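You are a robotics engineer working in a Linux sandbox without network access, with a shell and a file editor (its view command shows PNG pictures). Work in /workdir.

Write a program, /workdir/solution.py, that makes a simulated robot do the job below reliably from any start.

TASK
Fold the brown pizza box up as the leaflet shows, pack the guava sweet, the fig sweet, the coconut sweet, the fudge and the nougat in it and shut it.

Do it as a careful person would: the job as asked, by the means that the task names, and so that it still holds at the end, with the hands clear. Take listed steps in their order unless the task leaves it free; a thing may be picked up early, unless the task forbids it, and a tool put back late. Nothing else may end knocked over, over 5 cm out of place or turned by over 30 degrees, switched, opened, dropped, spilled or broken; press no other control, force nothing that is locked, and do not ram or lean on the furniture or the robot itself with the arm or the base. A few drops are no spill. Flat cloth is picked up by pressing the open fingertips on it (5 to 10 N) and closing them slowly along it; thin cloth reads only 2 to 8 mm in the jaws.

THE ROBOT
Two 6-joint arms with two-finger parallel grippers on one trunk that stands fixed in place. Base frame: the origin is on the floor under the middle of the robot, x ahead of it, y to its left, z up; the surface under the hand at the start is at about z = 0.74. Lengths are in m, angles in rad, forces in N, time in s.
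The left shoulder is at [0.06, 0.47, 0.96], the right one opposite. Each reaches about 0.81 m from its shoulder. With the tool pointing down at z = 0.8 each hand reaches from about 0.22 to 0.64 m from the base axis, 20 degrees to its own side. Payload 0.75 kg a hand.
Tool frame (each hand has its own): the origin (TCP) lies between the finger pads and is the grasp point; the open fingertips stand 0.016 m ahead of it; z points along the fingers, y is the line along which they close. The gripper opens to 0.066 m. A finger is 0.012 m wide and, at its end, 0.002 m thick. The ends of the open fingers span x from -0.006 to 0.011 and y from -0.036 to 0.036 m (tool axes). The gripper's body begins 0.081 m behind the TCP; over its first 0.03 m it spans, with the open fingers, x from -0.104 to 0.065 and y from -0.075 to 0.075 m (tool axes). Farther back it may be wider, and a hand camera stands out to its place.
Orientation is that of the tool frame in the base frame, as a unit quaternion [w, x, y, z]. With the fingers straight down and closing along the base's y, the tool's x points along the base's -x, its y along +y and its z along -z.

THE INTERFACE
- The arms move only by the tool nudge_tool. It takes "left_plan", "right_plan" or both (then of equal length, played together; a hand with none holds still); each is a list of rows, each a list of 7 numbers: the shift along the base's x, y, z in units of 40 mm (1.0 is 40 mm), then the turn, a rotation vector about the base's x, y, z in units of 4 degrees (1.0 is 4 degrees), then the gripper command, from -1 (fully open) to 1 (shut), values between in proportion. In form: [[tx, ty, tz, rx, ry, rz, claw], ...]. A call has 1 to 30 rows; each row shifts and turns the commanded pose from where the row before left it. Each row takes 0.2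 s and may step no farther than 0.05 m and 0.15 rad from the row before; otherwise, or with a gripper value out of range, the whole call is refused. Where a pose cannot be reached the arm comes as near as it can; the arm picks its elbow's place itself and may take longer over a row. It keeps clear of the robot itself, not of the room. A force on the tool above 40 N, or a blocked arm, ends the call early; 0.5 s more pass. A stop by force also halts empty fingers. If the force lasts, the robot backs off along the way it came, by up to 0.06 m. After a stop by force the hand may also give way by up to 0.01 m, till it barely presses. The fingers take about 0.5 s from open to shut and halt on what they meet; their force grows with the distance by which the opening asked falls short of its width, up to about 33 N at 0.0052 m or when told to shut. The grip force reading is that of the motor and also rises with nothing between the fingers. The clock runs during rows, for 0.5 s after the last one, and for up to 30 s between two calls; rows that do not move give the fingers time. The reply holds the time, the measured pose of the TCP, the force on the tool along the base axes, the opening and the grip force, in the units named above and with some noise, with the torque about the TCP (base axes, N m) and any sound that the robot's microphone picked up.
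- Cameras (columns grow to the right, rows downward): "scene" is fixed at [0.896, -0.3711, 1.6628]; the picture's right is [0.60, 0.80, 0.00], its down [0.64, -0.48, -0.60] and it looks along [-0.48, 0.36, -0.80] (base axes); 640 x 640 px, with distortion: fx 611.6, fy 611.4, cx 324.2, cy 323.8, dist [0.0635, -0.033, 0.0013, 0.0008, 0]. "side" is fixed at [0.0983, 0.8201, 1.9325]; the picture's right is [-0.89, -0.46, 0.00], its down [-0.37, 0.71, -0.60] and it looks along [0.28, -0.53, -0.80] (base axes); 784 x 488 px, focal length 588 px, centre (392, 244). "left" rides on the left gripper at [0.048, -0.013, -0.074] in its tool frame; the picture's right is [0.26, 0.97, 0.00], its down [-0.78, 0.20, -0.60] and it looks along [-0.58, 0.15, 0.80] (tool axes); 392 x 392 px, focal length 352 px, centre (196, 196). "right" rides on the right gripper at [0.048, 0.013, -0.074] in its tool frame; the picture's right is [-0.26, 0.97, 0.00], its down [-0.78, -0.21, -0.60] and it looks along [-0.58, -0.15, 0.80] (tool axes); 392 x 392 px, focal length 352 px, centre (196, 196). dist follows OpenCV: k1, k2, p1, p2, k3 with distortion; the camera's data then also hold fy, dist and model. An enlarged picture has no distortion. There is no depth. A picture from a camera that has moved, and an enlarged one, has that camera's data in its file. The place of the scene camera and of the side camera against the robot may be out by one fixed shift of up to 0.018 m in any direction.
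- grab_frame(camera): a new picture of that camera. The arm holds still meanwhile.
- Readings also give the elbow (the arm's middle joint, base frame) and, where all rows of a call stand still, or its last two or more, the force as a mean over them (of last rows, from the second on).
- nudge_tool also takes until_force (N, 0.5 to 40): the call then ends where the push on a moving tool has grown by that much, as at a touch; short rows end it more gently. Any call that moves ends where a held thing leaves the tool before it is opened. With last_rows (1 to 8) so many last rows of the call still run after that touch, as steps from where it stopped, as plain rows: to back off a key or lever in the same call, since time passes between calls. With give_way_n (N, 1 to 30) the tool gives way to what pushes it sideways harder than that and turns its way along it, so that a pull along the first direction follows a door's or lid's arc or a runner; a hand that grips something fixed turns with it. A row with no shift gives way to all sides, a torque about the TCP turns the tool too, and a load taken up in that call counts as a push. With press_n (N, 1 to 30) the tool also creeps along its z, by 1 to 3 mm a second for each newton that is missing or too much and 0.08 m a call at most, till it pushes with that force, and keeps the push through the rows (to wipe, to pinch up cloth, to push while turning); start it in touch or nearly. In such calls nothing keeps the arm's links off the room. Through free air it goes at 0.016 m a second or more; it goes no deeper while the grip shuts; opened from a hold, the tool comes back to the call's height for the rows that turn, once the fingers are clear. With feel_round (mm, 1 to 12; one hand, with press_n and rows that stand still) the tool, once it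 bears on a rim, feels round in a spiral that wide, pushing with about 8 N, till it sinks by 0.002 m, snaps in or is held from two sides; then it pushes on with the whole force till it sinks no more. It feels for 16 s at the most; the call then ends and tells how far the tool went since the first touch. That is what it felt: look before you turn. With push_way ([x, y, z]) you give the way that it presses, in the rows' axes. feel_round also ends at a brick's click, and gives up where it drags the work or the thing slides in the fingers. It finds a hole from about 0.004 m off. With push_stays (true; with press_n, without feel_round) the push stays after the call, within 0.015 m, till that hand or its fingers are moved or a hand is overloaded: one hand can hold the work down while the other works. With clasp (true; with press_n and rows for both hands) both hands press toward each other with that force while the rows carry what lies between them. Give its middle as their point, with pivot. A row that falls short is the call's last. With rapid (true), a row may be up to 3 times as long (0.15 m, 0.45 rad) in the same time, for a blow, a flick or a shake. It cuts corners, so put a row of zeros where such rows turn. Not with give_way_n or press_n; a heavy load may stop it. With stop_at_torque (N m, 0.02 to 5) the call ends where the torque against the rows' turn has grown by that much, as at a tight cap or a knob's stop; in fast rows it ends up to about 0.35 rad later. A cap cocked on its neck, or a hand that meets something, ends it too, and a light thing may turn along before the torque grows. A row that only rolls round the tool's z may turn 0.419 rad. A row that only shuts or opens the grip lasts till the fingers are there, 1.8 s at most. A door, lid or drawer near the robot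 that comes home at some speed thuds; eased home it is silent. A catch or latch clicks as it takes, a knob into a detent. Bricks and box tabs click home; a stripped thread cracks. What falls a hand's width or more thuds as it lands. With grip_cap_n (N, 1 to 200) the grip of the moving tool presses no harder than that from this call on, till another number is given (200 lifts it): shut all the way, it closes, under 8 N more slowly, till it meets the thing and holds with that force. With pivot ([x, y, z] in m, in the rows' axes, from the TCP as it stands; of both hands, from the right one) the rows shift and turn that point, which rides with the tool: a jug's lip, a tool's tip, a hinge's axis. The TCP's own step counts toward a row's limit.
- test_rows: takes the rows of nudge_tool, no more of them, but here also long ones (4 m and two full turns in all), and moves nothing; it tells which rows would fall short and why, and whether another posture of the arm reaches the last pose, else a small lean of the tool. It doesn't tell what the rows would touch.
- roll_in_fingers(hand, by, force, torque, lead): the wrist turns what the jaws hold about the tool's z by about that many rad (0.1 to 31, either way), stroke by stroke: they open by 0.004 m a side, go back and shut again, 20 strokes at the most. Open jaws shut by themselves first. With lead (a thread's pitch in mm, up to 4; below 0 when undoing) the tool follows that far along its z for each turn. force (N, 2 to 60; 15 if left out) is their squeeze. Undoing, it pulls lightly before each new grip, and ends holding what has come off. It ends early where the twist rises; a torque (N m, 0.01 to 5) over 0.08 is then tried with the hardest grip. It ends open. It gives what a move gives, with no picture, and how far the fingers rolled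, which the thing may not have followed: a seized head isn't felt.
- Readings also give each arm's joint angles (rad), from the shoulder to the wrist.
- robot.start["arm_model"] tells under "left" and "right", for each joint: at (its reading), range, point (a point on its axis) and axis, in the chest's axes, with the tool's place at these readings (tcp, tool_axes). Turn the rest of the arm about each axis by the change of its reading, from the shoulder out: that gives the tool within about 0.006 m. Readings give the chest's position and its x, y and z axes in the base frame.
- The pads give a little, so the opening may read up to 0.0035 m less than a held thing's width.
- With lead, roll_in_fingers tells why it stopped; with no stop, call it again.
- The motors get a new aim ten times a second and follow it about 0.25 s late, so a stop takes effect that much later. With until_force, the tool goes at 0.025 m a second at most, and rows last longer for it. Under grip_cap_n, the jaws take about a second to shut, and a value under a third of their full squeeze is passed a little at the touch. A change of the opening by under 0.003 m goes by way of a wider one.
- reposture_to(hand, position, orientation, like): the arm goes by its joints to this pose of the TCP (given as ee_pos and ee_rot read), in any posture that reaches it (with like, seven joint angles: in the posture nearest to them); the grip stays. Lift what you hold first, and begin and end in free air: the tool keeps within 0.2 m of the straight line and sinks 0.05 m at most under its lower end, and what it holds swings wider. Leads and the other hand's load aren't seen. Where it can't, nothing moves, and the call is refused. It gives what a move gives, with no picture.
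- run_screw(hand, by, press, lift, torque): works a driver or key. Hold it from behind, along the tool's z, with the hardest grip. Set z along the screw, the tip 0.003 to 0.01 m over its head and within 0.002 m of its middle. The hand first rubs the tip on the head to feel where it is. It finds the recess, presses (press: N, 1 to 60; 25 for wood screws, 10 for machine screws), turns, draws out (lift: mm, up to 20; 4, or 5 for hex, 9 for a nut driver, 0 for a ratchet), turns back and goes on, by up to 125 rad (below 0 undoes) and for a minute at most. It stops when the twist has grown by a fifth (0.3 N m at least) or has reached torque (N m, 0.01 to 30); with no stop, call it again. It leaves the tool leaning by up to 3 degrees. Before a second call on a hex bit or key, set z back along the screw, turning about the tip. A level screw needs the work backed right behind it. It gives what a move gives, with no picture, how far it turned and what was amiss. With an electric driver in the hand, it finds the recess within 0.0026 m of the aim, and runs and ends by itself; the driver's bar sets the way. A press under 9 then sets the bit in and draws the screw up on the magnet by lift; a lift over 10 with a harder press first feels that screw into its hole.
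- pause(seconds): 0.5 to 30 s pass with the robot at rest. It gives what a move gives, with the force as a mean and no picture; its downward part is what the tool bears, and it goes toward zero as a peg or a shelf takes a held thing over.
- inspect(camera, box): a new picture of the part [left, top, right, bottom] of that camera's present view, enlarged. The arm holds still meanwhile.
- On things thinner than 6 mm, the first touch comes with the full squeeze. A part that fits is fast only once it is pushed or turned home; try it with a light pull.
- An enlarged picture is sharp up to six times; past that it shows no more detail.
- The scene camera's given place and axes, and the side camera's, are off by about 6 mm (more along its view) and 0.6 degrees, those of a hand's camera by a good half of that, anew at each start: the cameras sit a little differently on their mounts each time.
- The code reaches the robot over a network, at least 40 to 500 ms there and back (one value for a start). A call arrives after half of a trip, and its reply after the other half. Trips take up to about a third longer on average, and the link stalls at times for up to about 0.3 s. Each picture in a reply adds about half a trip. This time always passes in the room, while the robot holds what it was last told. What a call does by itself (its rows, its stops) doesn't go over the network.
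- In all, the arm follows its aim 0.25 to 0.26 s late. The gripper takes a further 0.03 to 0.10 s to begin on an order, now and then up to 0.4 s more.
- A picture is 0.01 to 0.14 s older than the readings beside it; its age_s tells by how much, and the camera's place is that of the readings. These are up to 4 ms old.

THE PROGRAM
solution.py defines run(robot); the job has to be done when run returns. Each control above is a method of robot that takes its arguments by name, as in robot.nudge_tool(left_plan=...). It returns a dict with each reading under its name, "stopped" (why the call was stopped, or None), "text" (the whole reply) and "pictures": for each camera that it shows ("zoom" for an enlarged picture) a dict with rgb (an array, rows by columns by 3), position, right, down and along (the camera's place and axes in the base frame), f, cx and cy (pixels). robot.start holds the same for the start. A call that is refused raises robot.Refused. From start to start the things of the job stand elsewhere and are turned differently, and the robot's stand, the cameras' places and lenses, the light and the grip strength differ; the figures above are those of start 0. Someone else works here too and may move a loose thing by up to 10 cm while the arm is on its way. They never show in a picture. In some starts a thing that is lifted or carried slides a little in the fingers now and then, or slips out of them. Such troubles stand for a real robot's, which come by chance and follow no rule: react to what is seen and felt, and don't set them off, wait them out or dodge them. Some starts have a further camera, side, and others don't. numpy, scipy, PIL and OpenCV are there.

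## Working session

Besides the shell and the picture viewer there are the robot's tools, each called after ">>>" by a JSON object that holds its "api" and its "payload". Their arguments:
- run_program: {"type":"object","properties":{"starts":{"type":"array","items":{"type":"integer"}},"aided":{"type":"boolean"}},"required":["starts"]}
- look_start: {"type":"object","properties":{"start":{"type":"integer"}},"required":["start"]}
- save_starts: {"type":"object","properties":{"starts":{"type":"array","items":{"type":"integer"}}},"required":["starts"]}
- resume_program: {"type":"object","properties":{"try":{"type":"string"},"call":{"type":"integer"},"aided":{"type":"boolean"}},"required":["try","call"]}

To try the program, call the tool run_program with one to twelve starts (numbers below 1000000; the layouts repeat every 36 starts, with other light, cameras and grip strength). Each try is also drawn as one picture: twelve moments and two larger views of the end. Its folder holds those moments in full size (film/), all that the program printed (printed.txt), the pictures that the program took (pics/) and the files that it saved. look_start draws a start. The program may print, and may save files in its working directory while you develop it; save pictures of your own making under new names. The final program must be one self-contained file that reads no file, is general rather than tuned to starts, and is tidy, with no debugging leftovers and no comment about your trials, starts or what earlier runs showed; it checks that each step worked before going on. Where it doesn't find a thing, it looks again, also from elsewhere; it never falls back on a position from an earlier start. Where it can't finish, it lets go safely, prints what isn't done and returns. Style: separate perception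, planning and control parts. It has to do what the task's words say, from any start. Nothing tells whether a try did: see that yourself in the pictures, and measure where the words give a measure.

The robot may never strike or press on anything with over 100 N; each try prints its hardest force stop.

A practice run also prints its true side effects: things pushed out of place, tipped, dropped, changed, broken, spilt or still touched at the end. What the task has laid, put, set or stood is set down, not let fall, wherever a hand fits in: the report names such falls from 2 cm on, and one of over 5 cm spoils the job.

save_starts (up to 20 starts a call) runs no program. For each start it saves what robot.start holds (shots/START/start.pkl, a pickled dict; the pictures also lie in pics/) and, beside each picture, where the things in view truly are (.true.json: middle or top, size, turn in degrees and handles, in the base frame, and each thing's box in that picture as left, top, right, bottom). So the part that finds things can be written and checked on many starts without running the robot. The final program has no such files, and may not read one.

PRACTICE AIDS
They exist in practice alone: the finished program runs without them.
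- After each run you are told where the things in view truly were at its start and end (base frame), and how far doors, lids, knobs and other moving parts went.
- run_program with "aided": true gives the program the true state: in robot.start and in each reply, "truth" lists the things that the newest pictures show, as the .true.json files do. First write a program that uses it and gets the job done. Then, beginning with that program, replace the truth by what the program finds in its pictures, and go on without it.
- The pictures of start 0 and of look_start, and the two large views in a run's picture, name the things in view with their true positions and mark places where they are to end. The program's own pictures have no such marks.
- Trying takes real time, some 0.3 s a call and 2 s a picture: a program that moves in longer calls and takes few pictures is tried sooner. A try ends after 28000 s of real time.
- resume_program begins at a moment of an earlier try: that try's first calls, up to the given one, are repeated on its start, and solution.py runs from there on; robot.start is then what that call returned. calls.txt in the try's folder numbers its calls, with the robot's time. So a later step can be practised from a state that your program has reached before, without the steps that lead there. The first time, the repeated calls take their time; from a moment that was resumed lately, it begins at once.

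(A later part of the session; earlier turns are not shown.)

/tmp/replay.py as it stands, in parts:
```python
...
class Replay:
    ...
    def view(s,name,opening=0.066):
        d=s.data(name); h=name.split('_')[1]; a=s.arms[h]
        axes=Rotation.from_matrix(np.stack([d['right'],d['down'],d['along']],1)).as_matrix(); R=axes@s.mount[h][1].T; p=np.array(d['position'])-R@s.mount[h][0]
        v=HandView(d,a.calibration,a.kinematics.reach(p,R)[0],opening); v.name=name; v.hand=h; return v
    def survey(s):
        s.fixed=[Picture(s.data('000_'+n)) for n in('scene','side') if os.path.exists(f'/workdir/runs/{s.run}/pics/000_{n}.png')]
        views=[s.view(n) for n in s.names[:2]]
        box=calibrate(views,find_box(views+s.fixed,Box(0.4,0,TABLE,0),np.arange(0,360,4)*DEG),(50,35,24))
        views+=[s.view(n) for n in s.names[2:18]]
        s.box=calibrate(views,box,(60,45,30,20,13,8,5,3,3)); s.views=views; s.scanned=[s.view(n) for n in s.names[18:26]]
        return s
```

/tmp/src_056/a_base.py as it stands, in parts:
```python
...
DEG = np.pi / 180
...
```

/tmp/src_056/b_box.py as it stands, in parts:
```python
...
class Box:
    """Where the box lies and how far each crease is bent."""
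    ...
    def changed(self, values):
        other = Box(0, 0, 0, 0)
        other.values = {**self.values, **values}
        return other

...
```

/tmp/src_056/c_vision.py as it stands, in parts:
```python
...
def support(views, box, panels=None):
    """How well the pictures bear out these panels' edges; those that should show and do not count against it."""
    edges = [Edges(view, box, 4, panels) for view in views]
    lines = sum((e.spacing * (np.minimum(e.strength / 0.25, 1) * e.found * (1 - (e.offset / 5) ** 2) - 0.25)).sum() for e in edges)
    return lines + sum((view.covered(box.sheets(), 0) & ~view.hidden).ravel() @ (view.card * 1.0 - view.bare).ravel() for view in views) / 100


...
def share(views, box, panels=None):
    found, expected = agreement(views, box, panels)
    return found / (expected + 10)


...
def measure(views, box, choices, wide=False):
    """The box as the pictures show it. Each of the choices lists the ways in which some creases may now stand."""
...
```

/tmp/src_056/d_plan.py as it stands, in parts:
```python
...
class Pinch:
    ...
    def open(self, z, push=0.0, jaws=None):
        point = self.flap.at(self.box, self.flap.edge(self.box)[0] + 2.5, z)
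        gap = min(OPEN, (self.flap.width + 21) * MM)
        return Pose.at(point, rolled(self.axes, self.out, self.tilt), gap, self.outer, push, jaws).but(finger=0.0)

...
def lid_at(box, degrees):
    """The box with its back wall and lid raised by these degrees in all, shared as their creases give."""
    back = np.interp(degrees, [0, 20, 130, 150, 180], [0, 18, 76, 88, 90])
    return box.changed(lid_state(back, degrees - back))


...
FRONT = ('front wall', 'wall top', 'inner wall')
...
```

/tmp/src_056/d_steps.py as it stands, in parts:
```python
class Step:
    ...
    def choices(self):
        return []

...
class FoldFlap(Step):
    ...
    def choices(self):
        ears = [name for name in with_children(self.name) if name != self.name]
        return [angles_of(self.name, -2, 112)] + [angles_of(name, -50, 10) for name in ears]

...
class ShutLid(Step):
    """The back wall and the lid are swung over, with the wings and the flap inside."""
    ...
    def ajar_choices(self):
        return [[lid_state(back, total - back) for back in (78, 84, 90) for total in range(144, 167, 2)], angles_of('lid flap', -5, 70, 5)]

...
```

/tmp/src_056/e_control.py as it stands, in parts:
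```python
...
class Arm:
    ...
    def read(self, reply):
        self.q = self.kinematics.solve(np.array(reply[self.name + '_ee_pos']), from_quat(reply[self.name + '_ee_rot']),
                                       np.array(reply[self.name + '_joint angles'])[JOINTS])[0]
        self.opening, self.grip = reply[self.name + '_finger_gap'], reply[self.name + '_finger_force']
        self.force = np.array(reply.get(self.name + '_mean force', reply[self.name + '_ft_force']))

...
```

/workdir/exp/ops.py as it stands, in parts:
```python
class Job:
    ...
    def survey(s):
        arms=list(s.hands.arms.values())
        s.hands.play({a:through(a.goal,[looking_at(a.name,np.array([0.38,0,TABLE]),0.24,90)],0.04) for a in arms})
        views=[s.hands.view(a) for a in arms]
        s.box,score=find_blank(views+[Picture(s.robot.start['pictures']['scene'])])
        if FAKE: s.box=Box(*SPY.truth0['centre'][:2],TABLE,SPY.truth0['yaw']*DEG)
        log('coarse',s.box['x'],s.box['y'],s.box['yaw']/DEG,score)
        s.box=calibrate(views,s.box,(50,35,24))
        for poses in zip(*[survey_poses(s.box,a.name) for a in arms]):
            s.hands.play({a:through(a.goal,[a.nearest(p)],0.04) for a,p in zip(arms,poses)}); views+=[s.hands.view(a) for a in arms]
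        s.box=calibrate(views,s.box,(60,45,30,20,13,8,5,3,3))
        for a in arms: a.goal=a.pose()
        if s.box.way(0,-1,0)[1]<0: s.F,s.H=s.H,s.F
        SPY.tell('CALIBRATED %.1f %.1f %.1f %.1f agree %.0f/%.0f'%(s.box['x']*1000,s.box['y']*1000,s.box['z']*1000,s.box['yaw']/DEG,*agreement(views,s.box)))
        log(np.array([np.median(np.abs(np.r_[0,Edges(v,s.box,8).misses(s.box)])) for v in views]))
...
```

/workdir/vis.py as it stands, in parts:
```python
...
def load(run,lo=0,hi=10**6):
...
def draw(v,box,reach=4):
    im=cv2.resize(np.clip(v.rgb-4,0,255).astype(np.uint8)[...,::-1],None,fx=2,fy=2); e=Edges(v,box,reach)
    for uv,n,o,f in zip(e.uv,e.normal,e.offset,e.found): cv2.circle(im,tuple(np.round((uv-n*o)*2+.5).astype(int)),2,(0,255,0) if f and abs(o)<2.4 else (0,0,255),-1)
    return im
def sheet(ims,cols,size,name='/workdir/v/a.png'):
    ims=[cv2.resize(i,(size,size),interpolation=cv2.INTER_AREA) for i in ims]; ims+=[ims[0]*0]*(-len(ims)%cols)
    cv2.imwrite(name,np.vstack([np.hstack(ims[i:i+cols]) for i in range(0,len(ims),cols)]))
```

```bash
cd /workdir; cat src/e_control.py
```

```text
# ---------------------------------------------------------------- control


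class Setback(Exception):
    """A move did not go as planned; the step may be tried again."""


class Slip(Setback):
    """The jaws have lost what they pressed on."""


class Overload(Setback):
    """A hand was stopped by force."""


class Short(Setback):
    """A hand cannot get to where it was sent."""


class Unfinished(Exception):
    """The job cannot be taken any further."""


class Arm:
    """Turns poses into rows, allowing for the joints' errors, friction, sag and softness."""

    FRICTION = np.array([2.5, 16.5, 8.0, 2.5, 4.0, 3.5]) / 1000
    SAG = np.array([0, 2.8, 1.4, 0, 0, 0]) / 1000
    STIFFNESS = np.array([140.0, 210, 230, 60, 110, 30])

    def __init__(self, name, start):
        self.name = name
        self.kinematics = Kinematics(start['arm_model'][name], np.array(start['chest position'], float))
        self.calibration = Calibration(self.kinematics)
        self.friction = self.FRICTION.copy()
        self.read(start)
        self.restart(self.q - self.SAG * self.kinematics.weight_torques(self.q), OPEN)

    def read(self, reply):
        self.q = self.kinematics.solve(np.array(reply[self.name + '_ee_pos']), from_quat(reply[self.name + '_ee_rot']),
                                       np.array(reply[self.name + '_joint angles'])[JOINTS])[0]
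        self.opening, self.grip = reply[self.name + '_finger_gap'], reply[self.name + '_finger_force']
        self.force = np.array(reply.get(self.name + '_mean force', reply[self.name + '_ft_force']))

    def restart(self, commanded, gap):
        """Takes the place where the arm stands as its goal, with these joint angles commanded."""
        self.command, self.aim, self.goal = self.kinematics.pose(commanded), self.q.copy(), self.pose().but(gap=gap)
        self.heading, self.came, self.bias = np.zeros(6), np.zeros(6), np.zeros(6)

    def pose(self):
        p, R = self.kinematics.pose(self.q + self.calibration.joint_errors(self.q))
        return Pose(p + R @ TIP, R, self.opening)

    def joints_along(self, path):
        """The readings at which the hand truly is at each pose, or None if one is out of reach."""
        q, joints = self.aim + self.calibration.joint_errors(self.aim), []
        for pose in path:
            q, miss = self.kinematics.solve(*pose.tool(), q)
            if miss > 0.001:
                return None
            joints.append(q - self.calibration.joint_errors(q))
        return joints

    def travel(self, start, end, step=0.04):
        """A straight path between two poses on which the hand turns the way its joints allow."""
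        first, last = (self.kinematics.reach(*pose.tool())[0] for pose in (start, end))
        count = 1 + int(max(np.linalg.norm(end.tip - start.tip) / step, np.linalg.norm((last - first)[3:]) / 0.14,
                            np.linalg.norm(turn_of(end.axes @ start.axes.T)) / 0.12))
        path = []
        for u in np.arange(1, count) / count:
            pose = Pose(start.tip + (end.tip - start.tip) * u, self.kinematics.pose(first + (last - first) * u)[1],
                        start.gap + (end.gap - start.gap) * u)
            path.append(self.nearest(pose, 0.59))
        return path + [end]

    def nearest(self, pose, reach=0.56):
        """The pose, drawn towards the shoulder until the arm reaches it with something to spare."""
        wrist = pose.tip - pose.axes[:, 2] * WRIST - SHOULDERS[self.name]
        return pose.but(tip=pose.tip - unit(wrist * [1, 1, 0]) * max(np.linalg.norm(wrist) - reach, 0))

    def drawn_in(self, pose):
        """A far pose brought nearer along a line from the shoulder, with the fingers pointing less far out."""
        out, by = unit((pose.tip - SHOULDERS[self.name]) * [1, 1, 0]), max(pose.tip[0] - 0.52, 0)
        tilt = np.clip(np.arcsin(pose.axes[:, 2] @ out), 0, 3 * by)
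        return pose.but(tip=pose.tip - out * by, axes=turn(cross(UP, out) * tilt) @ pose.axes)

    def way_to(self, pose, height):
        """A path that goes up to a height above the table, across, and down to a pose, and keeps away from the far side."""
        ends = [each.raised(max(0, TABLE + height - each.tip[2])) for each in (self.goal, pose)]
        first, last = map(self.drawn_in, ends) if np.linalg.norm(ends[1].tip - ends[0].tip) > 0.15 else ends
        up = [self.goal.raised(0)] * bool(self.goal.push.any()) + [ends[0]] + [first] * bool(first.tip[0] < ends[0].tip[0])
        down = [ends[1]] * bool(last.tip[0] < ends[1].tip[0]) + [pose]
        return through(self.goal, up, 0.04) + self.travel(first, last) + through(last, down, 0.04)

    def rows(self, path, joints):
        rows = []
        for pose, q in zip(path, joints):
            self.heading = np.clip(self.heading + (q - self.aim) / 0.0015, -1, 1)
            self.aim, self.goal = q, pose
            rows += self.rows_to_aim()
        return rows

    def rows_to_aim(self):
        p, R, points, axes = self.kinematics.chain(self.aim)
        torques = np.cross(axes, p + R @ (TIP + [0, self.goal.finger, 0]) - points) @ self.goal.push
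        p, R = self.kinematics.pose(self.aim - self.SAG * self.kinematics.weight_torques(self.aim)
                                    + self.friction * self.heading + self.bias + torques / self.STIFFNESS)
        shift, w = p - self.command[0], turn_of(R @ self.command[1].T)
        self.command = p, R
        count = 1 + int(max(np.linalg.norm(shift) / 0.049, np.linalg.norm(w) / 0.148))
        claw = np.clip(1 - 2 * self.goal.gap / OPEN, -1, 1)
        return [[float(v) for v in np.r_[shift / count / 0.04, w / count / (4 * DEG), claw]]] * count

    def rest(self):
        """Rows that take the allowance for friction away again, so that the joints do not creep on."""
        self.came, self.heading = self.heading, np.zeros(6)
        return self.rows_to_aim()

    def learn(self):
        """Learns from where the arm has come to rest in free air; tells whether it is close to its goal."""
        error = self.aim - self.q
        off = np.abs(error) > np.array([0.7, 0.8, 1.2, 4, 3, 4]) / 1000
        lesson = error * off * (np.abs(self.came) > 0.9)
        self.bias += 0.6 * lesson
        self.friction = np.clip(self.friction + 0.3 * lesson * self.came, 0.5 * self.FRICTION, 1.4 * self.FRICTION)
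        close = np.linalg.norm(self.goal.tip - self.pose().tip) < 0.0015 and np.abs(error).max() < 0.012
        self.heading = np.sign(error) * off * (not close)
        return close


class Hands:
    """Moves the two arms and takes their pictures."""

    def __init__(self, robot):
        self.robot, self.heard = robot, ''
        self.arms = {name: Arm(name, robot.start) for name in ('left', 'right')}

    def take(self, reply):
        for arm in self.arms.values():
            arm.read(reply)
        self.heard += reply['text']
        if 'held thing' in (reply['stopped'] or ''):
            for arm in self.arms.values():
                arm.command = arm.kinematics.pose(arm.q)
            raise Slip(reply['stopped'])
        if reply['stopped'] or 'out of reach' in reply['text']:
            for arm in self.arms.values():
                arm.restart(arm.q, arm.goal.gap)
            raise Overload(reply['stopped']) if reply['stopped'] else Short('a hand fell short')

    def regain(self, rise, keep=None):
        """Lifts both hands off what they touch and makes their commanded poses known again; one may keep its grip."""
        for arm in self.arms.values():
            arm.restart(arm.kinematics.solve(*arm.command, arm.q)[0], arm.goal.gap)
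        for _ in range(3):
            try:
                gaps = {arm: 0.0 if arm is keep else min(arm.opening + 0.004, OPEN) for arm in self.arms.values()}
                self.play({arm: through(arm.goal.but(gap=gap), [arm.nearest(arm.goal.raised(rise), REACH).but(gap=gap)], 0.012)
                           for arm, gap in gaps.items()})
                for arm in self.arms.values():
                    p, R = arm.command
                    self.take(self.robot.reposture_to(hand=arm.name, position=p.tolist(), orientation=to_quat(R),
                                                      like=np.insert(arm.q, 2, 0).tolist()))
                return
            except (Setback, self.robot.Refused):
                rise /= 2
        raise Setback('the hands are stuck')

    def send(self, plans, **options):
        count = max(len(rows) for rows in plans.values())
        plans = {arm.name + '_plan': rows + [[0.0] * 6 + rows[-1][6:]] * (count - len(rows)) for arm, rows in plans.items()}
        for first in range(0, count, 30):
            self.take(self.robot.nudge_tool(**{key: rows[first:first + 30] for key, rows in plans.items()}, **options))

    def play(self, paths, wait=2, **options):
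        """Runs a path of poses for each of these arms at the same time."""
        joints, plans = {arm: arm.joints_along(path) for arm, path in paths.items()}, {}
        if None in joints.values():
            raise Short('out of reach')
        for arm, path in paths.items():
            rows = arm.rows(path, joints[arm]) or arm.rows_to_aim()
            plans[arm] = rows + ([[0.0] * 6 + rows[-1][6:]] * wait + arm.rest() if wait else [])
        self.send(plans, **options)

    def persist(self, arm, path, **options):
        """Runs a path, and goes on from where it stopped if card shifts between the jaws."""
        paths = {arm: path}
        for _ in range(4):
            try:
                return self.play(paths, wait=0, **options)
            except Slip as slip:
                arm.aim, done = arm.q.copy(), int(re.search(r'row (\d+)', str(slip)).group(1))
                path = path[min(done, len(path) - 1):]
                paths = {**{other: [] for other in self.arms.values()}, arm: path}

    def move(self, arm, *poses, step=0.025, **options):
        self.play({arm: through(arm.goal, poses, step)}, **options)

    def go(self, poses, height=0.085, **options):
        """Takes each of these arms to its pose, over whatever is lower than the height."""
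        self.play({arm: arm.way_to(pose, height) for arm, pose in poses.items()}, **options)

    def settle(self, arm):
        for _ in range(2):
            if arm.learn():
                return
            self.play({arm: []})

    def view(self, arm):
        reply = self.robot.grab_frame(camera=arm.name)
        return HandView(reply['pictures'][arm.name], arm.calibration, arm.q, arm.opening)
```

```bash
cd /workdir; ls shots | tr '\n' ' '; sed -n 478,500p runs/056_start149/calls.txt | tr '\n' ';'; cat > /tmp/r149.py <<'EOF'
exec(open('/tmp/replay.py').read())
R=Replay('056_start149').survey()
print(R.box['x'],R.box['y'],R.box['yaw']/DEG, share(R.views,R.box))
pickle.dump(dict(cal={h:a.calibration.values for h,a in R.arms.items()},box=R.box.values),open('/tmp/cal149.pkl','wb'))
print({h:a.calibration.values*1000 for h,a in R.arms.items()})
print(R.box.values)
EOF
time python3 /tmp/r149.py; grep -n "^def \|^class " src/c_vision.py src/b_box.py
```

```text
0 1 10 11 12 13 133 14 15 16 17 18 19 2 20 21 22 23 24 25 26 27 28 29 3 30 31 32 33 34 35 4 5 6 7 8 9 478 993.3 s nudge_tool;479 995.4 s nudge_tool;480 999.8 s nudge_tool;481 1000.0 s grab_frame;482 1000.1 s grab_frame;483 1007.5 s nudge_tool;484 1008.9 s nudge_tool;485 1010.8 s nudge_tool;486 1014.7 s nudge_tool;487 1016.2 s nudge_tool;488 1017.6 s nudge_tool;489 1024.3 s nudge_tool;490 1029.1 s nudge_tool;491 1034.3 s nudge_tool;492 1034.5 s grab_frame;493 1034.6 s grab_frame;494 1045.5 s nudge_tool;495 1046.9 s nudge_tool;496 1048.4 s nudge_tool;497 1050.3 s nudge_tool;498 1055.7 s nudge_tool;499 1057.2 s nudge_tool;500 1063.8 s nudge_tool;0.42144261417396367 0.13972139571731185 170.84426341188745 0.8931284017691493
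{'left': array([ -0.7,  -4.2,   6.3,  37.8, -23.7, -88.4,   0.3,  -1.1,  -1.3,  -2.5,  -2.4,   2.2,   2.7,  -2.3]), 'right': array([-14.7,   1.4,   1.2,  11.5,  33.8,   3.4,  -0.2,  -0.8,  -4.5,   2.4,   3. ,   0.4,   2.8,   1.2])}
{'x': np.float64(0.42144261417396367), 'y': np.float64(0.13972139571731185), 'z': np.float64(0.7405936805798002), 'yaw': np.float64(2.981794904681917), 'front wall': 0.0, 'wall top': 0.0, 'inner wall': 0.0, 'back wall': 0.0, 'lid': 0.0, 'lid flap': 0.0, 'left side': 0.0, 'left front ear': 0.0, 'left back ear': 0.0, 'left lid wing': 0.0, 'right side': 0.0, 'right front ear': 0.0, 'right back ear': 0.0, 'right lid wing': 0.0}
src/c_vision.py:11:def solid(mask):
src/c_vision.py:16:class Picture:
src/c_vision.py:66:def normals_in(picture, points, along, outward):
src/c_vision.py:74:def falls_across(picture, image, uv, normal, reach):
src/c_vision.py:81:def strongest(falls):
src/c_vision.py:91:class Edges:
src/c_vision.py:133:class Fingers:
src/c_vision.py:159:class Calibration:
src/c_vision.py:173:class HandView(Picture):
src/c_vision.py:192:def robust_fit(misses, x, prior, spread, scale, rounds=3):
src/c_vision.py:204:def calibrate(views, box, reaches):
src/c_vision.py:232:def agreement(views, box, panels=None, reach=3):
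src/c_vision.py:239:def with_children(*names):
src/c_vision.py:243:def support(views, box, panels=None):
src/c_vision.py:250:def track(views, box, spreads, reaches, panels=None):
src/c_vision.py:261:class Plan:
src/c_vision.py:282:def find_box(pictures, box, turns):
src/c_vision.py:302:def share(views, box, panels=None):
src/c_vision.py:307:def locate(views, box, panels, wide):
src/c_vision.py:321:def measure(views, box, choices, wide=False):
src/c_vision.py:337:def angles_of(name, low, high, step=3):
src/c_vision.py:350:class Sweet:
src/c_vision.py:369:def lettered(picture):
src/c_vision.py:378:class SweetImage:
src/c_vision.py:402:def fit_sweet(images, start):
src/c_vision.py:425:def find_sweet(pictures, name, box, near=None):
src/c_vision.py:451:class Ground:
src/b_box.py:9:def mirrored(half):
src/b_box.py:13:def cut_blank():
src/b_box.py:47:class Sheet:
src/b_box.py:81:class Box:
real	0m13.150s
user	0m14.858s
sys	0m0.164s
```

```bash
cd /workdir; sed -n 228,348p src/c_vision.py; sed -n 1,135p src/b_box.py
```

```text
        x = robust_fit(misses, x, prior, spread, reach / 2.5, 2)
    return apply(x)


def agreement(views, box, panels=None, reach=3):
    """How many of the box's edge points the pictures bear out, and how many they should show."""
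    edges = [Edges(view, box, reach, panels) for view in views]
    return (sum(e.spacing[e.found & (np.abs(e.offset) < reach - 0.6)].sum() for e in edges),
            sum(e.spacing.sum() for e in edges))


def with_children(*names):
    return [panel for name in names for panel in [name] + with_children(*(n for n in NAMES if PANELS[n][0] == name))]


def support(views, box, panels=None):
    """How well the pictures bear out these panels' edges; those that should show and do not count against it."""
    edges = [Edges(view, box, 4, panels) for view in views]
    lines = sum((e.spacing * (np.minimum(e.strength / 0.25, 1) * e.found * (1 - (e.offset / 5) ** 2) - 0.25)).sum() for e in edges)
    return lines + sum((view.covered(box.sheets(), 0) & ~view.hidden).ravel() @ (view.card * 1.0 - view.bare).ravel() for view in views) / 100


def track(views, box, spreads, reaches, panels=None):
    """Fits the named values of the box to the pictures."""
    names = list(spreads)
    x = prior = np.array([box[n] for n in names])
    for reach in reaches:
        edges = [Edges(view, box.changed(dict(zip(names, x))), reach, panels) for view in views]
        x = robust_fit(lambda x: np.concatenate([e.misses(box.changed(dict(zip(names, x)))) for e in edges]),
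                       x, prior, np.array(list(spreads.values())), reach / 2.5, 2)
    return box.changed(dict(zip(names, x)))


class Plan:
    """The table seen from above, as a grid."""

    CORNER, CELL, SHAPE = np.array([0.0, -0.8]), 0.004, (230, 400)

    def __init__(self):
        cells = np.stack(np.meshgrid(*map(np.arange, self.SHAPE), indexing='ij'), -1)
        self.xy = self.CORNER + cells * self.CELL
        self.within_reach = (self.xy[..., 0] > 0.19) & (np.hypot(self.xy[..., 0] - 0.06, np.abs(self.xy[..., 1]) - 0.4) < 0.8)

    def of(self, picture, image, z=TABLE):
        """An image of a picture laid on the table, and which cells the picture shows."""
        points = np.concatenate([self.xy, np.full((*self.SHAPE, 1), z)], -1)
        uv = picture.pixels(points)
        seen = picture.inside(uv) & ((points - picture.position) @ picture.axes[:, 2] > 0.05)
        return picture.at(image, uv) * seen, seen


PLAN = Plan()


def find_box(pictures, box, turns):
    """The rough place of a box that is folded like this one and turned from it by one of these angles."""
    evidence = [PLAN.of(picture, (picture.card & ~picture.hidden) * 1.0 - picture.bare)[0] for picture in pictures]
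    middle, reach = box.point(0, 85, 0), np.arange(-45, 46) * 2 * PLAN.CELL
    around = middle + np.stack(np.meshgrid(reach, reach, [0], indexing='ij'), -1).reshape(-1, 3)
    margin, best = cv2.getStructuringElement(cv2.MORPH_ELLIPSE, (21, 21)), (-np.inf, None)
    for yaw in box['yaw'] + turns:
        corner = middle - turn(UP * yaw) @ [0, 0.085, 0]
        turned, scores = box.changed(dict(x=corner[0], y=corner[1], yaw=yaw)), 0
        for picture, image in zip(pictures, evidence):
            inside = np.isfinite(turned.hits(picture.position, around).min(0)).reshape(91, 91).astype(np.float32)
            inside = cv2.resize(inside, (181, 181))
            scores += cv2.filter2D(image, -1, 2 * inside - cv2.dilate(inside, margin), borderType=cv2.BORDER_CONSTANT)
        cell = np.unravel_index(scores.argmax(), PLAN.SHAPE)
        if scores[cell] > best[0]:
            x, y = corner[:2] + PLAN.xy[cell] - middle[:2]
            best = scores[cell], turned.changed(dict(x=x, y=y))
    return best[1]


def share(views, box, panels=None):
    found, expected = agreement(views, box, panels)
    return found / (expected + 10)


def locate(views, box, panels, wide):
    """The box where the pictures show these panels; a wide search also finds it if it has been pushed away."""
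    def fitted(start):
        return track(views, start, dict(x=0.01, y=0.01, yaw=0.06), (30, 20, 12, 7, 4, 3), panels)

    best = fitted(box)
    if wide:
        starts = [box.changed({name: box[name] + s * step}) for name, step in (('x', 0.012), ('y', 0.012), ('y', 0.03), ('yaw', 0.07))
                  for s in (-1, 1)]
        starts.append(find_box(views, box, np.arange(-45, 46, 3) * DEG))
        best = max([best] + [fitted(start) for start in starts], key=lambda each: agreement(views, each, panels)[0])
    return best


def measure(views, box, choices, wide=False):
    """The box as the pictures show it. Each of the choices lists the ways in which some creases may now stand."""
    loose = with_children(*(name for ways in choices for name in ways[0]))
    box = locate(views, box, [name for name in NAMES if name not in loose], wide)
    for index, ways in enumerate(choices):
        own = with_children(*ways[0])
        later = with_children(*(name for each in choices[index + 1:] for name in each[0]))
        states = sorted([box] + [box.changed(way) for way in ways], key=lambda state: -support(views, state, own))
        panels = [name for name in NAMES if name in own or name not in later]
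        spreads = dict(x=0.003, y=0.003, yaw=0.02, **dict.fromkeys(ways[0], 2 * DEG))
        box = max((track(views, state, spreads, (8, 4), panels) for state in states[:1 if index else 8]),
                  key=lambda state: support(views, state, panels))
    free = {name: 2 * DEG for ways in choices for name in ways[0]}
    return track(views, box, dict(x=0.003, y=0.003, yaw=0.02, **free), (6, 4, 3))


def angles_of(name, low, high, step=3):
    return [{name: degrees * DEG} for degrees in np.arange(low, high + 1, step)]


# size in mm; the ranges of redness, blueness and brightness against the table's
SWEETS = {'guava sweet': ((58, 38, 26), (0.58, 9), (-0.1, 0.3), (-9, 9)),
          'fig sweet': ((50, 40, 28), (0.22, 9), (0.33, 9), (-9, 9)),
          'coconut sweet': ((54, 36, 22), (-9, 0.05), (0.25, 9), (-9, 9)),
          'fudge': ((56, 36, 24), (0.15, 9), (-9, -0.35), (-9, 9)),
          'nougat': ((60, 32, 24), (0.13, 0.38), (-0.18, 0.12), (-9, -0.15))}
CUBE = np.array([(x, y, z) for x in (-0.5, 0.5) for y in (-0.5, 0.5) for z in (0, 1)])



# ---------------------------------------------------------------- the box

CARD = 3 * MM
SIDES = {'left': -1, 'right': 1}


def mirrored(half):
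    return half + [(-x, y) for x, y in reversed(half)]


def cut_blank():
    """The panels of the flat blank in mm: parent, a point of the crease, the way out from it, outline.

    The origin is the middle of the floor, y points to the lid."""
    panels = {
        'floor': (None, (0, 0), (0, 0), mirrored([(91.5, -96.5), (91.5, 96.5)])),
        'front wall': ('floor', (0, -96.5), (0, -1), mirrored([(91.5, -96.5), (93, -98), (93, -144.5)])),
        'wall top': ('front wall', (0, -144.5), (0, -1), mirrored([(89.5, -144.5), (89.1, -151.5)])),
        'inner wall': ('wall top', (0, -151.5), (0, -1), mirrored(
            [(89.1, -151.5), (86.5, -196.5), (69, -196.5), (67, -199.5), (34, -199.5), (32, -196.5)])),
        'back wall': ('floor', (0, 96.5), (0, 1), mirrored([(91.5, 96.5), (91.5, 144.5)])),
        'lid': ('back wall', (0, 144.5), (0, 1), mirrored([(87.5, 144.5), (87.5, 327.5)])),
        'lid flap': ('lid', (0, 327.5), (0, 1), mirrored([(81, 327.5), (70, 367)])),
    }
    for name, s in SIDES.items():
        def on_side(outline):
            return [(s * x, y) for x, y in outline]
        wall = name + ' side'
        panels[wall] = ('floor', (s * 91.5, 0), (s, 0), on_side([(91.5, -93), (139.5, -93), (139.5, 93), (91.5, 93)]))
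        panels[name + ' front ear'] = (wall, (s * 116, -93), (0, -1), on_side(
            [(94.6, -93), (94.6, -152.3), (127.7, -152.3), (137.8, -132), (137.8, -93)]))
        panels[name + ' back ear'] = (wall, (s * 116, 93), (0, 1), on_side(
            [(94.6, 93), (94.6, 147.5), (127.5, 147.5), (137.7, 128.5), (137.7, 93)]))
        panels[name + ' lid wing'] = ('lid', (s * 87.5, 240), (s, 0), on_side(
            [(87.5, 149.2), (96, 150.7), (103.8, 156.3), (111.7, 165.3), (119.5, 177.3), (127.2, 193.5), (127.2, 303.8),
             (87.5, 320)]))
    return panels


PANELS = cut_blank()
NAMES = list(PANELS)
SLOTS = [[(s * 32.3, -91.6), (s * 68.5, -91.6), (s * 68.5, -87.4), (s * 32.3, -87.4)] for s in (-1, 1)]


class Sheet:
    """Which panel lies where on the flat blank, and points along the panels' cut edges and creases."""

    CORNER, CELL = np.array([-0.16, -0.22]), 0.4 * MM

    def __init__(self):
        self.map = np.full((1520, 800), 255, np.uint8)
        shapes = [(i, PANELS[name][3], i) for i, name in enumerate(NAMES)] + [(0, slot, 255) for slot in SLOTS]
        for _, outline, label in shapes:
            cells = (np.array(outline) * MM - self.CORNER) / self.CELL
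            cv2.fillPoly(self.map, [np.round(cells * 16).astype(np.int32)], label, shift=4)
        rows = []
        for i, outline, _ in shapes:
            corners = np.array(outline) * MM
            for a, b in zip(corners, np.roll(corners, -1, 0)):
                count = int(np.linalg.norm(b - a) / 0.004)
                along = unit(b - a)
                for point in a + np.outer((np.arange(count) + 0.5) / max(count, 1), b - a):
                    for out in (np.array([along[1], -along[0]]), np.array([-along[1], along[0]])):
                        beyond = self.panel_at(point + out * MM)
                        if self.panel_at(point - out * MM) == i and beyond != i:
                            rows.append([i, i if beyond == 255 else beyond, *point, 0, *out, 0])
        rows = np.array(rows)
        self.owner, self.neighbour = rows[:, :2].T.astype(int)
        self.points, self.outward = rows[:, 2:5], rows[:, 5:8]

    def panel_at(self, xy):
        cell = np.clip(np.nan_to_num((xy - self.CORNER) / self.CELL + 0.5), 0, (799, 1519)).astype(int)
        return self.map[cell[..., 1], cell[..., 0]]


SHEET = Sheet()


class Box:
    """Where the box lies and how far each crease is bent."""

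    def __init__(self, x, y, z, yaw):
        self.values = dict(x=x, y=y, z=z, yaw=yaw, **dict.fromkeys(NAMES[1:], 0.0))

    def __getitem__(self, name):
        return self.values[name]

    def changed(self, values):
        other = Box(0, 0, 0, 0)
        other.values = {**self.values, **values}
        return other

    def way(self, x, y, z):
        """A direction in the box's axes as one in the base frame."""
        return turn(UP * self['yaw']) @ np.array([x, y, z], float)

    def point(self, x, y, z):
        """A place in the box's axes (mm, z above the table) as one in the base frame."""
        return np.array([self['x'], self['y'], self['z']]) + self.way(x, y, z) * MM

    def local(self, p):
        return (p - self.point(0, 0, 0)) @ turn(UP * self['yaw']) / MM

    def frames(self):
        """For each panel the turn and shift that take its place on the flat blank to the base frame."""
        frames = {'floor': (turn(UP * self['yaw']), self.point(0, 0, 0) + UP * CARD / 2)}
        for name in NAMES[1:]:
            parent, crease, out, _ = PANELS[name]
            R, t = frames[parent]
            bend = turn(np.array([out[1], -out[0], 0]) * self[name])
            crease = np.array([*crease, 0]) * MM
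            frames[name] = (R @ bend, t + R @ (crease - bend @ crease))
        return np.array([f[0] for f in frames.values()]), np.array([f[1] for f in frames.values()])

    def place(self, owner, points):
        R, t = self.frames()
        return np.einsum('nij,nj->ni', R[owner], points) + t[owner]

    def sheets(self):
        """The corners of each panel in the base frame."""
        return [np.pad(np.array(PANELS[name][3]) * MM, ((0, 0), (0, 1))) @ R.T + t for name, R, t in zip(NAMES, *self.frames())]

    def distances(self, points):
        """How far these points lie from the card, for those that face a panel."""
        R, t = self.frames()
        local = (points - t[:, None]) @ R
        facing = SHEET.panel_at(local[..., :2]) == np.arange(len(NAMES))[:, None]
        return np.where(facing, np.abs(local[..., 2]) - CARD / 2, np.inf).min(0)

    def hits(self, eye, targets):
        """For each panel and target: where the ray from the eye meets the panel (1 is at the target), or inf."""
        R, t = self.frames()
        start = np.einsum('pij,pi->pj', R, eye - t)
```

```bash
cd /workdir; cat > /tmp/r149b.py <<'EOF'
exec(open('/tmp/replay.py').read())
R=Replay('056_start149'); C=pickle.load(open('/tmp/cal149.pkl','rb'))
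for h,a in R.arms.items(): a.calibration.values=C['cal'][h]
box=Box(0,0,0,0).changed(C['box']).changed(dict(x=0.40,y=0.07,yaw=-177*DEG))
box=box.changed({n:90*DEG for n in FRONT+('left side','right side','left front ear','right front ear','left back ear','right back ear')}).changed({n:100*DEG for n in('left lid wing','right lid wing')})
box=lid_at(box,78); st=ShutLid(box); ims=[]
def show(tag,b,vs): print(tag,'%.1f %.1f %.1f'%(b['x']*1000,b['y']*1000,b['yaw']/DEG),{n:round(b[n]/DEG) for n in('back wall','lid','lid flap')},'sh %.2f'%share(vs,b),flush=True)
first=True
for names in (['544_left','545_right'],['556_left'],['565_left','566_right'],['577_left'],['585_left','586_right'],['597_left'],['606_left','607_right'],['609_left','610_right'],['621_left'],['628_left','629_right'],['631_left','632_right'],['635_left','636_right'],['645_left'],['654_left','655_right']):
    vs=[R.view(n) for n in names]
    if len(vs)==2:
        b=measure(vs,box,st.choices(),wide=first); first=False
        if share(vs,b)<0.55: b=max(b,measure(vs,box,st.choices(),wide=True),key=lambda e:support(vs,e))
        box=b
        if names[0]=='544_left': pickle.dump(dict(C,box=b.values),open('/tmp/st149.pkl','wb'))
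    else:
        b=measure(vs,lid_at(box,156),st.ajar_choices()); box=lid_at(b,180)
    show(names[0],b,vs); ims+=[draw(v,b) for v in vs]
sheet(ims[:12],4,490)
sheet(ims[12:],4,490,'/workdir/v/b.png')
EOF
time python3 /tmp/r149b.py
```

```text
544_left 376.1 3.9 -179.9 {'back wall': 50, 'lid': 30, 'lid flap': 58} sh 0.43
556_left 374.4 5.7 -178.9 {'back wall': 90, 'lid': 70, 'lid flap': 35} sh 0.48
565_left 374.6 12.4 -179.7 {'back wall': 65, 'lid': 35, 'lid flap': 58} sh 0.47
577_left 379.1 11.4 -180.3 {'back wall': 84, 'lid': 66, 'lid flap': 60} sh 0.48
585_left 382.0 12.4 -179.7 {'back wall': 70, 'lid': 30, 'lid flap': 58} sh 0.50
597_left 386.6 9.1 -178.8 {'back wall': 89, 'lid': 64, 'lid flap': 58} sh 0.47
606_left 388.5 11.8 -178.9 {'back wall': 66, 'lid': 36, 'lid flap': 58} sh 0.45
609_left 388.3 11.4 -178.5 {'back wall': 54, 'lid': 51, 'lid flap': 58} sh 0.46
621_left 391.1 8.8 -177.3 {'back wall': 90, 'lid': 66, 'lid flap': 59} sh 0.53
628_left 392.3 15.8 -178.0 {'back wall': 64, 'lid': 39, 'lid flap': 58} sh 0.49
631_left 392.6 17.5 -177.4 {'back wall': 65, 'lid': 39, 'lid flap': 58} sh 0.40
635_left 391.9 20.6 -177.9 {'back wall': 56, 'lid': 48, 'lid flap': 58} sh 0.60
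645_left 395.5 25.5 -178.7 {'back wall': 78, 'lid': 66, 'lid flap': -5} sh 0.21
654_left 398.0 31.8 -178.3 {'back wall': 75, 'lid': 35, 'lid flap': 58} sh 0.41
real	0m55.924s
user	1m37.670s
sys	0m0.257s
```

View /workdir/v/a.png

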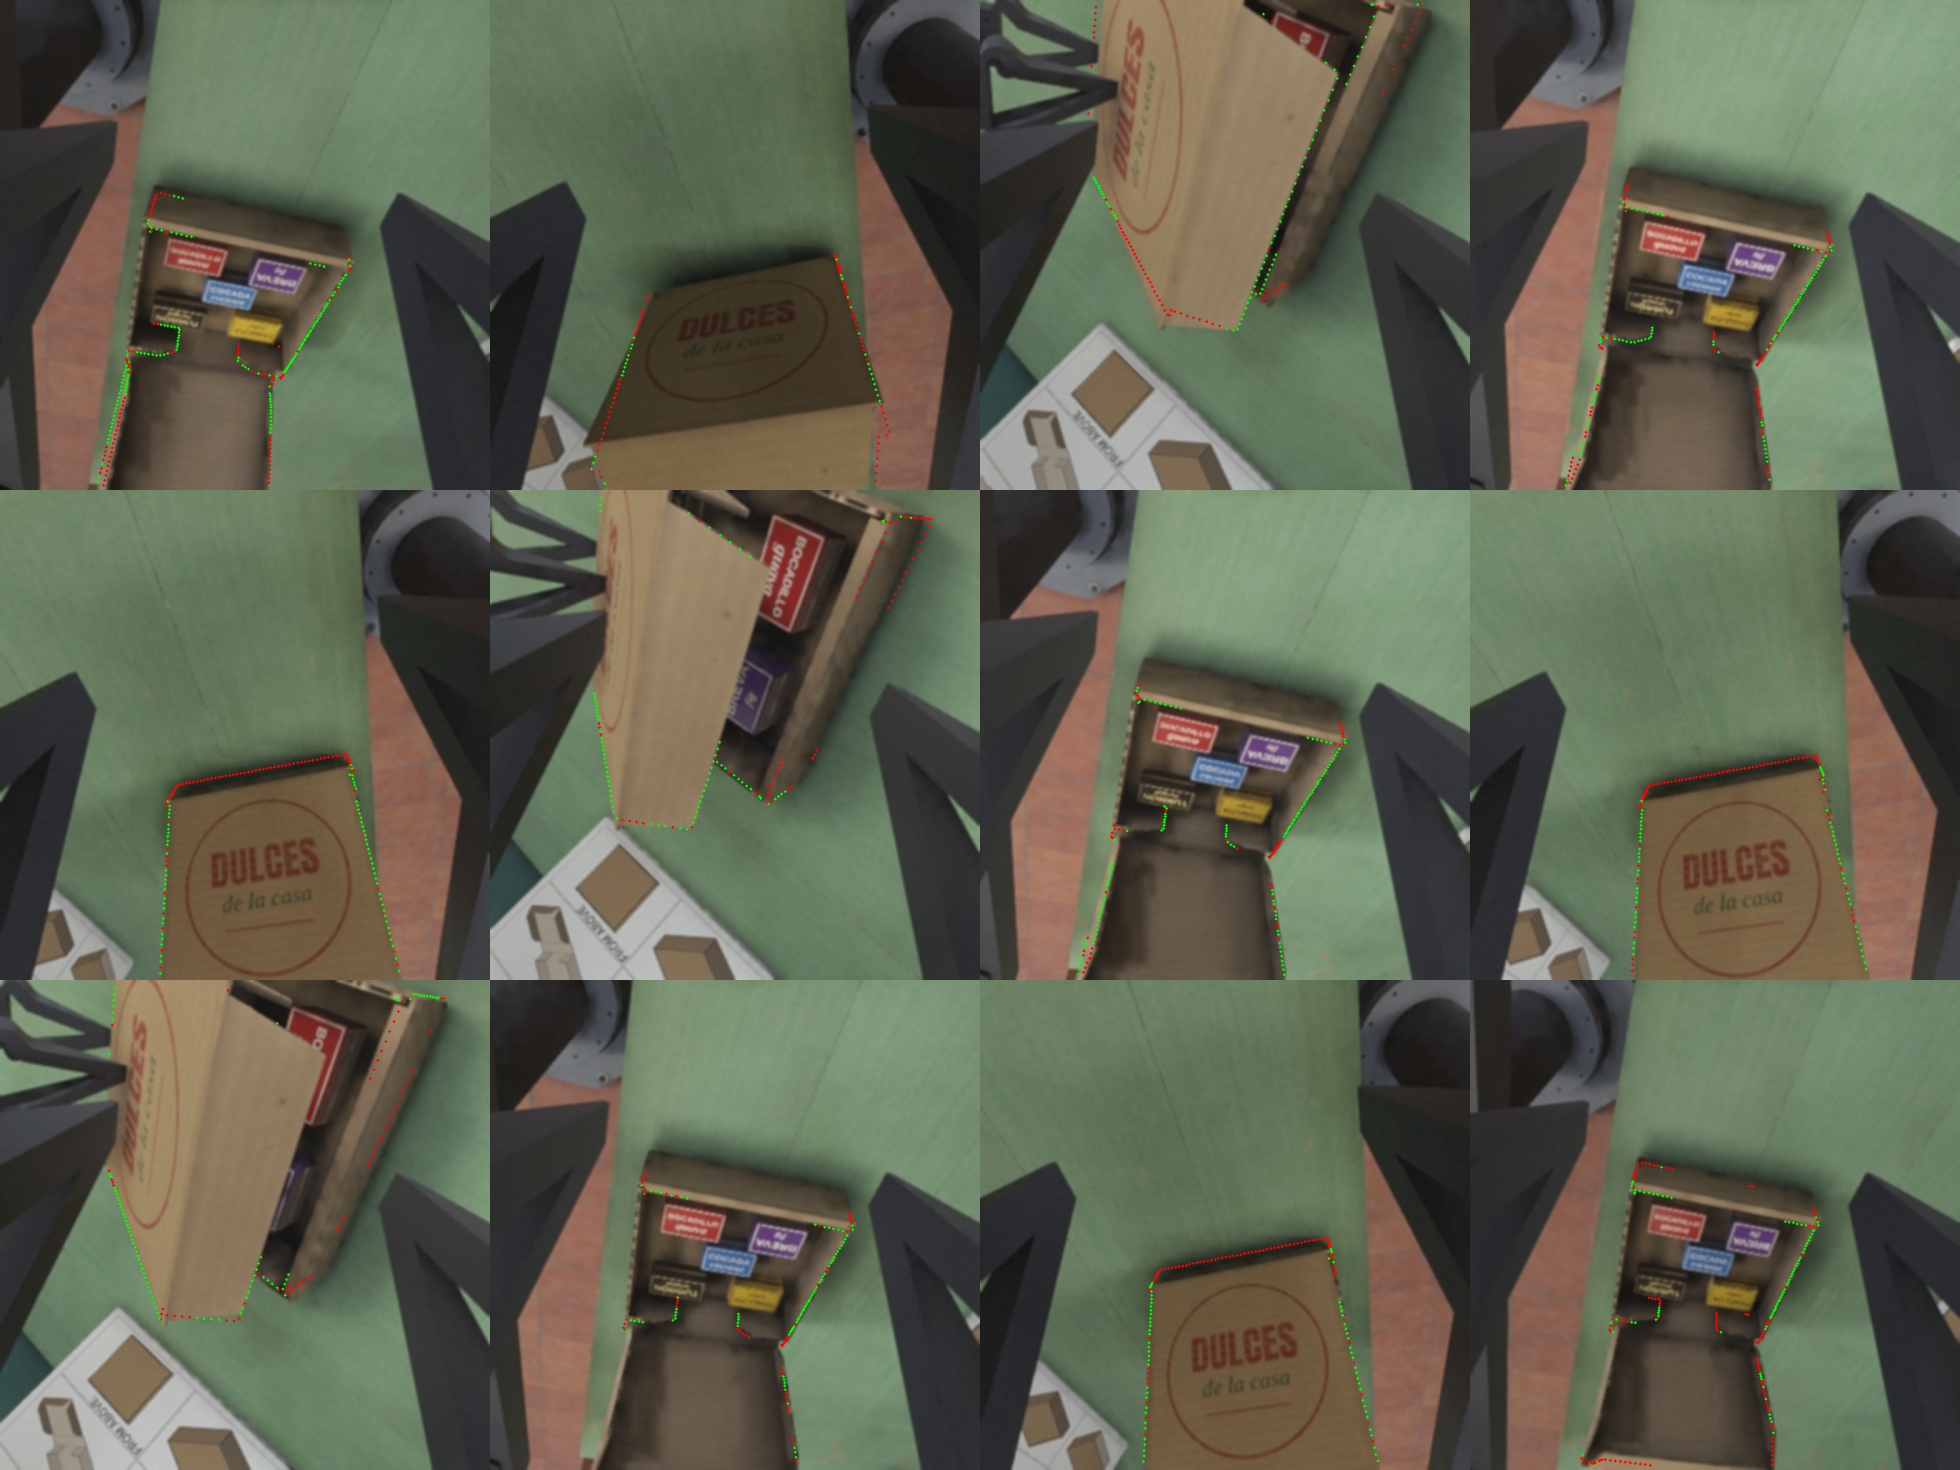

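>>> {"api": "save_starts", "payload": {"starts": [149]}}

```text
shots/149: start.pkl, pics/000_scene.true.json, pics/000_right.true.json, pics/000_left.true.json, pics/000_side.true.json
```

```bash
cd /workdir; python3 /tmp/r149.py; python3 -c "
import json
for t in json.load(open('/workdir/shots/149/pics/000_scene.true.json')):
    if 'box' in t['name'] and t['name'].endswith('box'): print(t)
"; sed -i 's/^first=True/first=True; box=box.changed(dict(y=0.02))/' /tmp/r149b.py; time python3 /tmp/r149b.py
```

```text
0.42104330838800913 0.14136945283185703 170.875362239241 0.8964460247839653
{'left': array([ -0.4,  -1.4,   3.2,  35.7, -27.9, -87.3,  -0.5,   1.4,   1.2,  -2.7,   0.2,  -0.2,  -4.1,  -0.5]), 'right': array([-12.1,  10.3,  -5.2,  11.8,  34.5,   4.2,  -0.6,  -0.6,  -4.3,   2.3,   3.3,   0.4,   2.3,   1.7])}
{'x': np.float64(0.42104330838800913), 'y': np.float64(0.14136945283185703), 'z': np.float64(0.7394462892722783), 'yaw': np.float64(2.982337681612746), 'front wall': 0.0, 'wall top': 0.0, 'inner wall': 0.0, 'back wall': 0.0, 'lid': 0.0, 'lid flap': 0.0, 'left side': 0.0, 'left front ear': 0.0, 'left back ear': 0.0, 'left lid wing': 0.0, 'right side': 0.0, 'right front ear': 0.0, 'right back ear': 0.0, 'right lid wing': 0.0}
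544_left 374.1 11.8 -178.5 {'back wall': 56, 'lid': 16, 'lid flap': 58} sh 0.50
556_left 372.7 7.7 -178.8 {'back wall': 91, 'lid': 68, 'lid flap': 40} sh 0.51
565_left 373.7 16.5 -178.9 {'back wall': 66, 'lid': 31, 'lid flap': 58} sh 0.52
577_left 376.8 12.8 -179.5 {'back wall': 84, 'lid': 66, 'lid flap': 58} sh 0.49
585_left 381.2 16.7 -179.1 {'back wall': 66, 'lid': 31, 'lid flap': 58} sh 0.50
597_left 382.8 12.2 -179.6 {'back wall': 90, 'lid': 64, 'lid flap': 65} sh 0.48
606_left 387.3 15.4 -178.4 {'back wall': 51, 'lid': 55, 'lid flap': 58} sh 0.58
609_left 387.8 15.1 -178.4 {'back wall': 51, 'lid': 55, 'lid flap': 59} sh 0.50
621_left 389.9 10.7 -177.1 {'back wall': 84, 'lid': 74, 'lid flap': 58} sh 0.42
628_left 391.8 16.4 -177.7 {'back wall': 51, 'lid': 56, 'lid flap': 58} sh 0.50
631_left 391.7 20.4 -177.6 {'back wall': 51, 'lid': 56, 'lid flap': 59} sh 0.54
635_left 391.9 23.7 -177.6 {'back wall': 65, 'lid': 35, 'lid flap': 58} sh 0.62
645_left 392.9 25.9 -177.0 {'back wall': 78, 'lid': 66, 'lid flap': -5} sh 0.22
654_left 397.5 35.0 -177.9 {'back wall': 70, 'lid': 40, 'lid flap': 58} sh 0.44Traceback (most recent call last):
  File "<string>", line 4, in <module>
    if 'box' in t['name'] and t['name'].endswith('box'): print(t)
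                ~^^^^^^^^
TypeError: string indices must be integers, not 'str'

real	0m57.288s
user	1m40.647s
sys	0m0.144s
```

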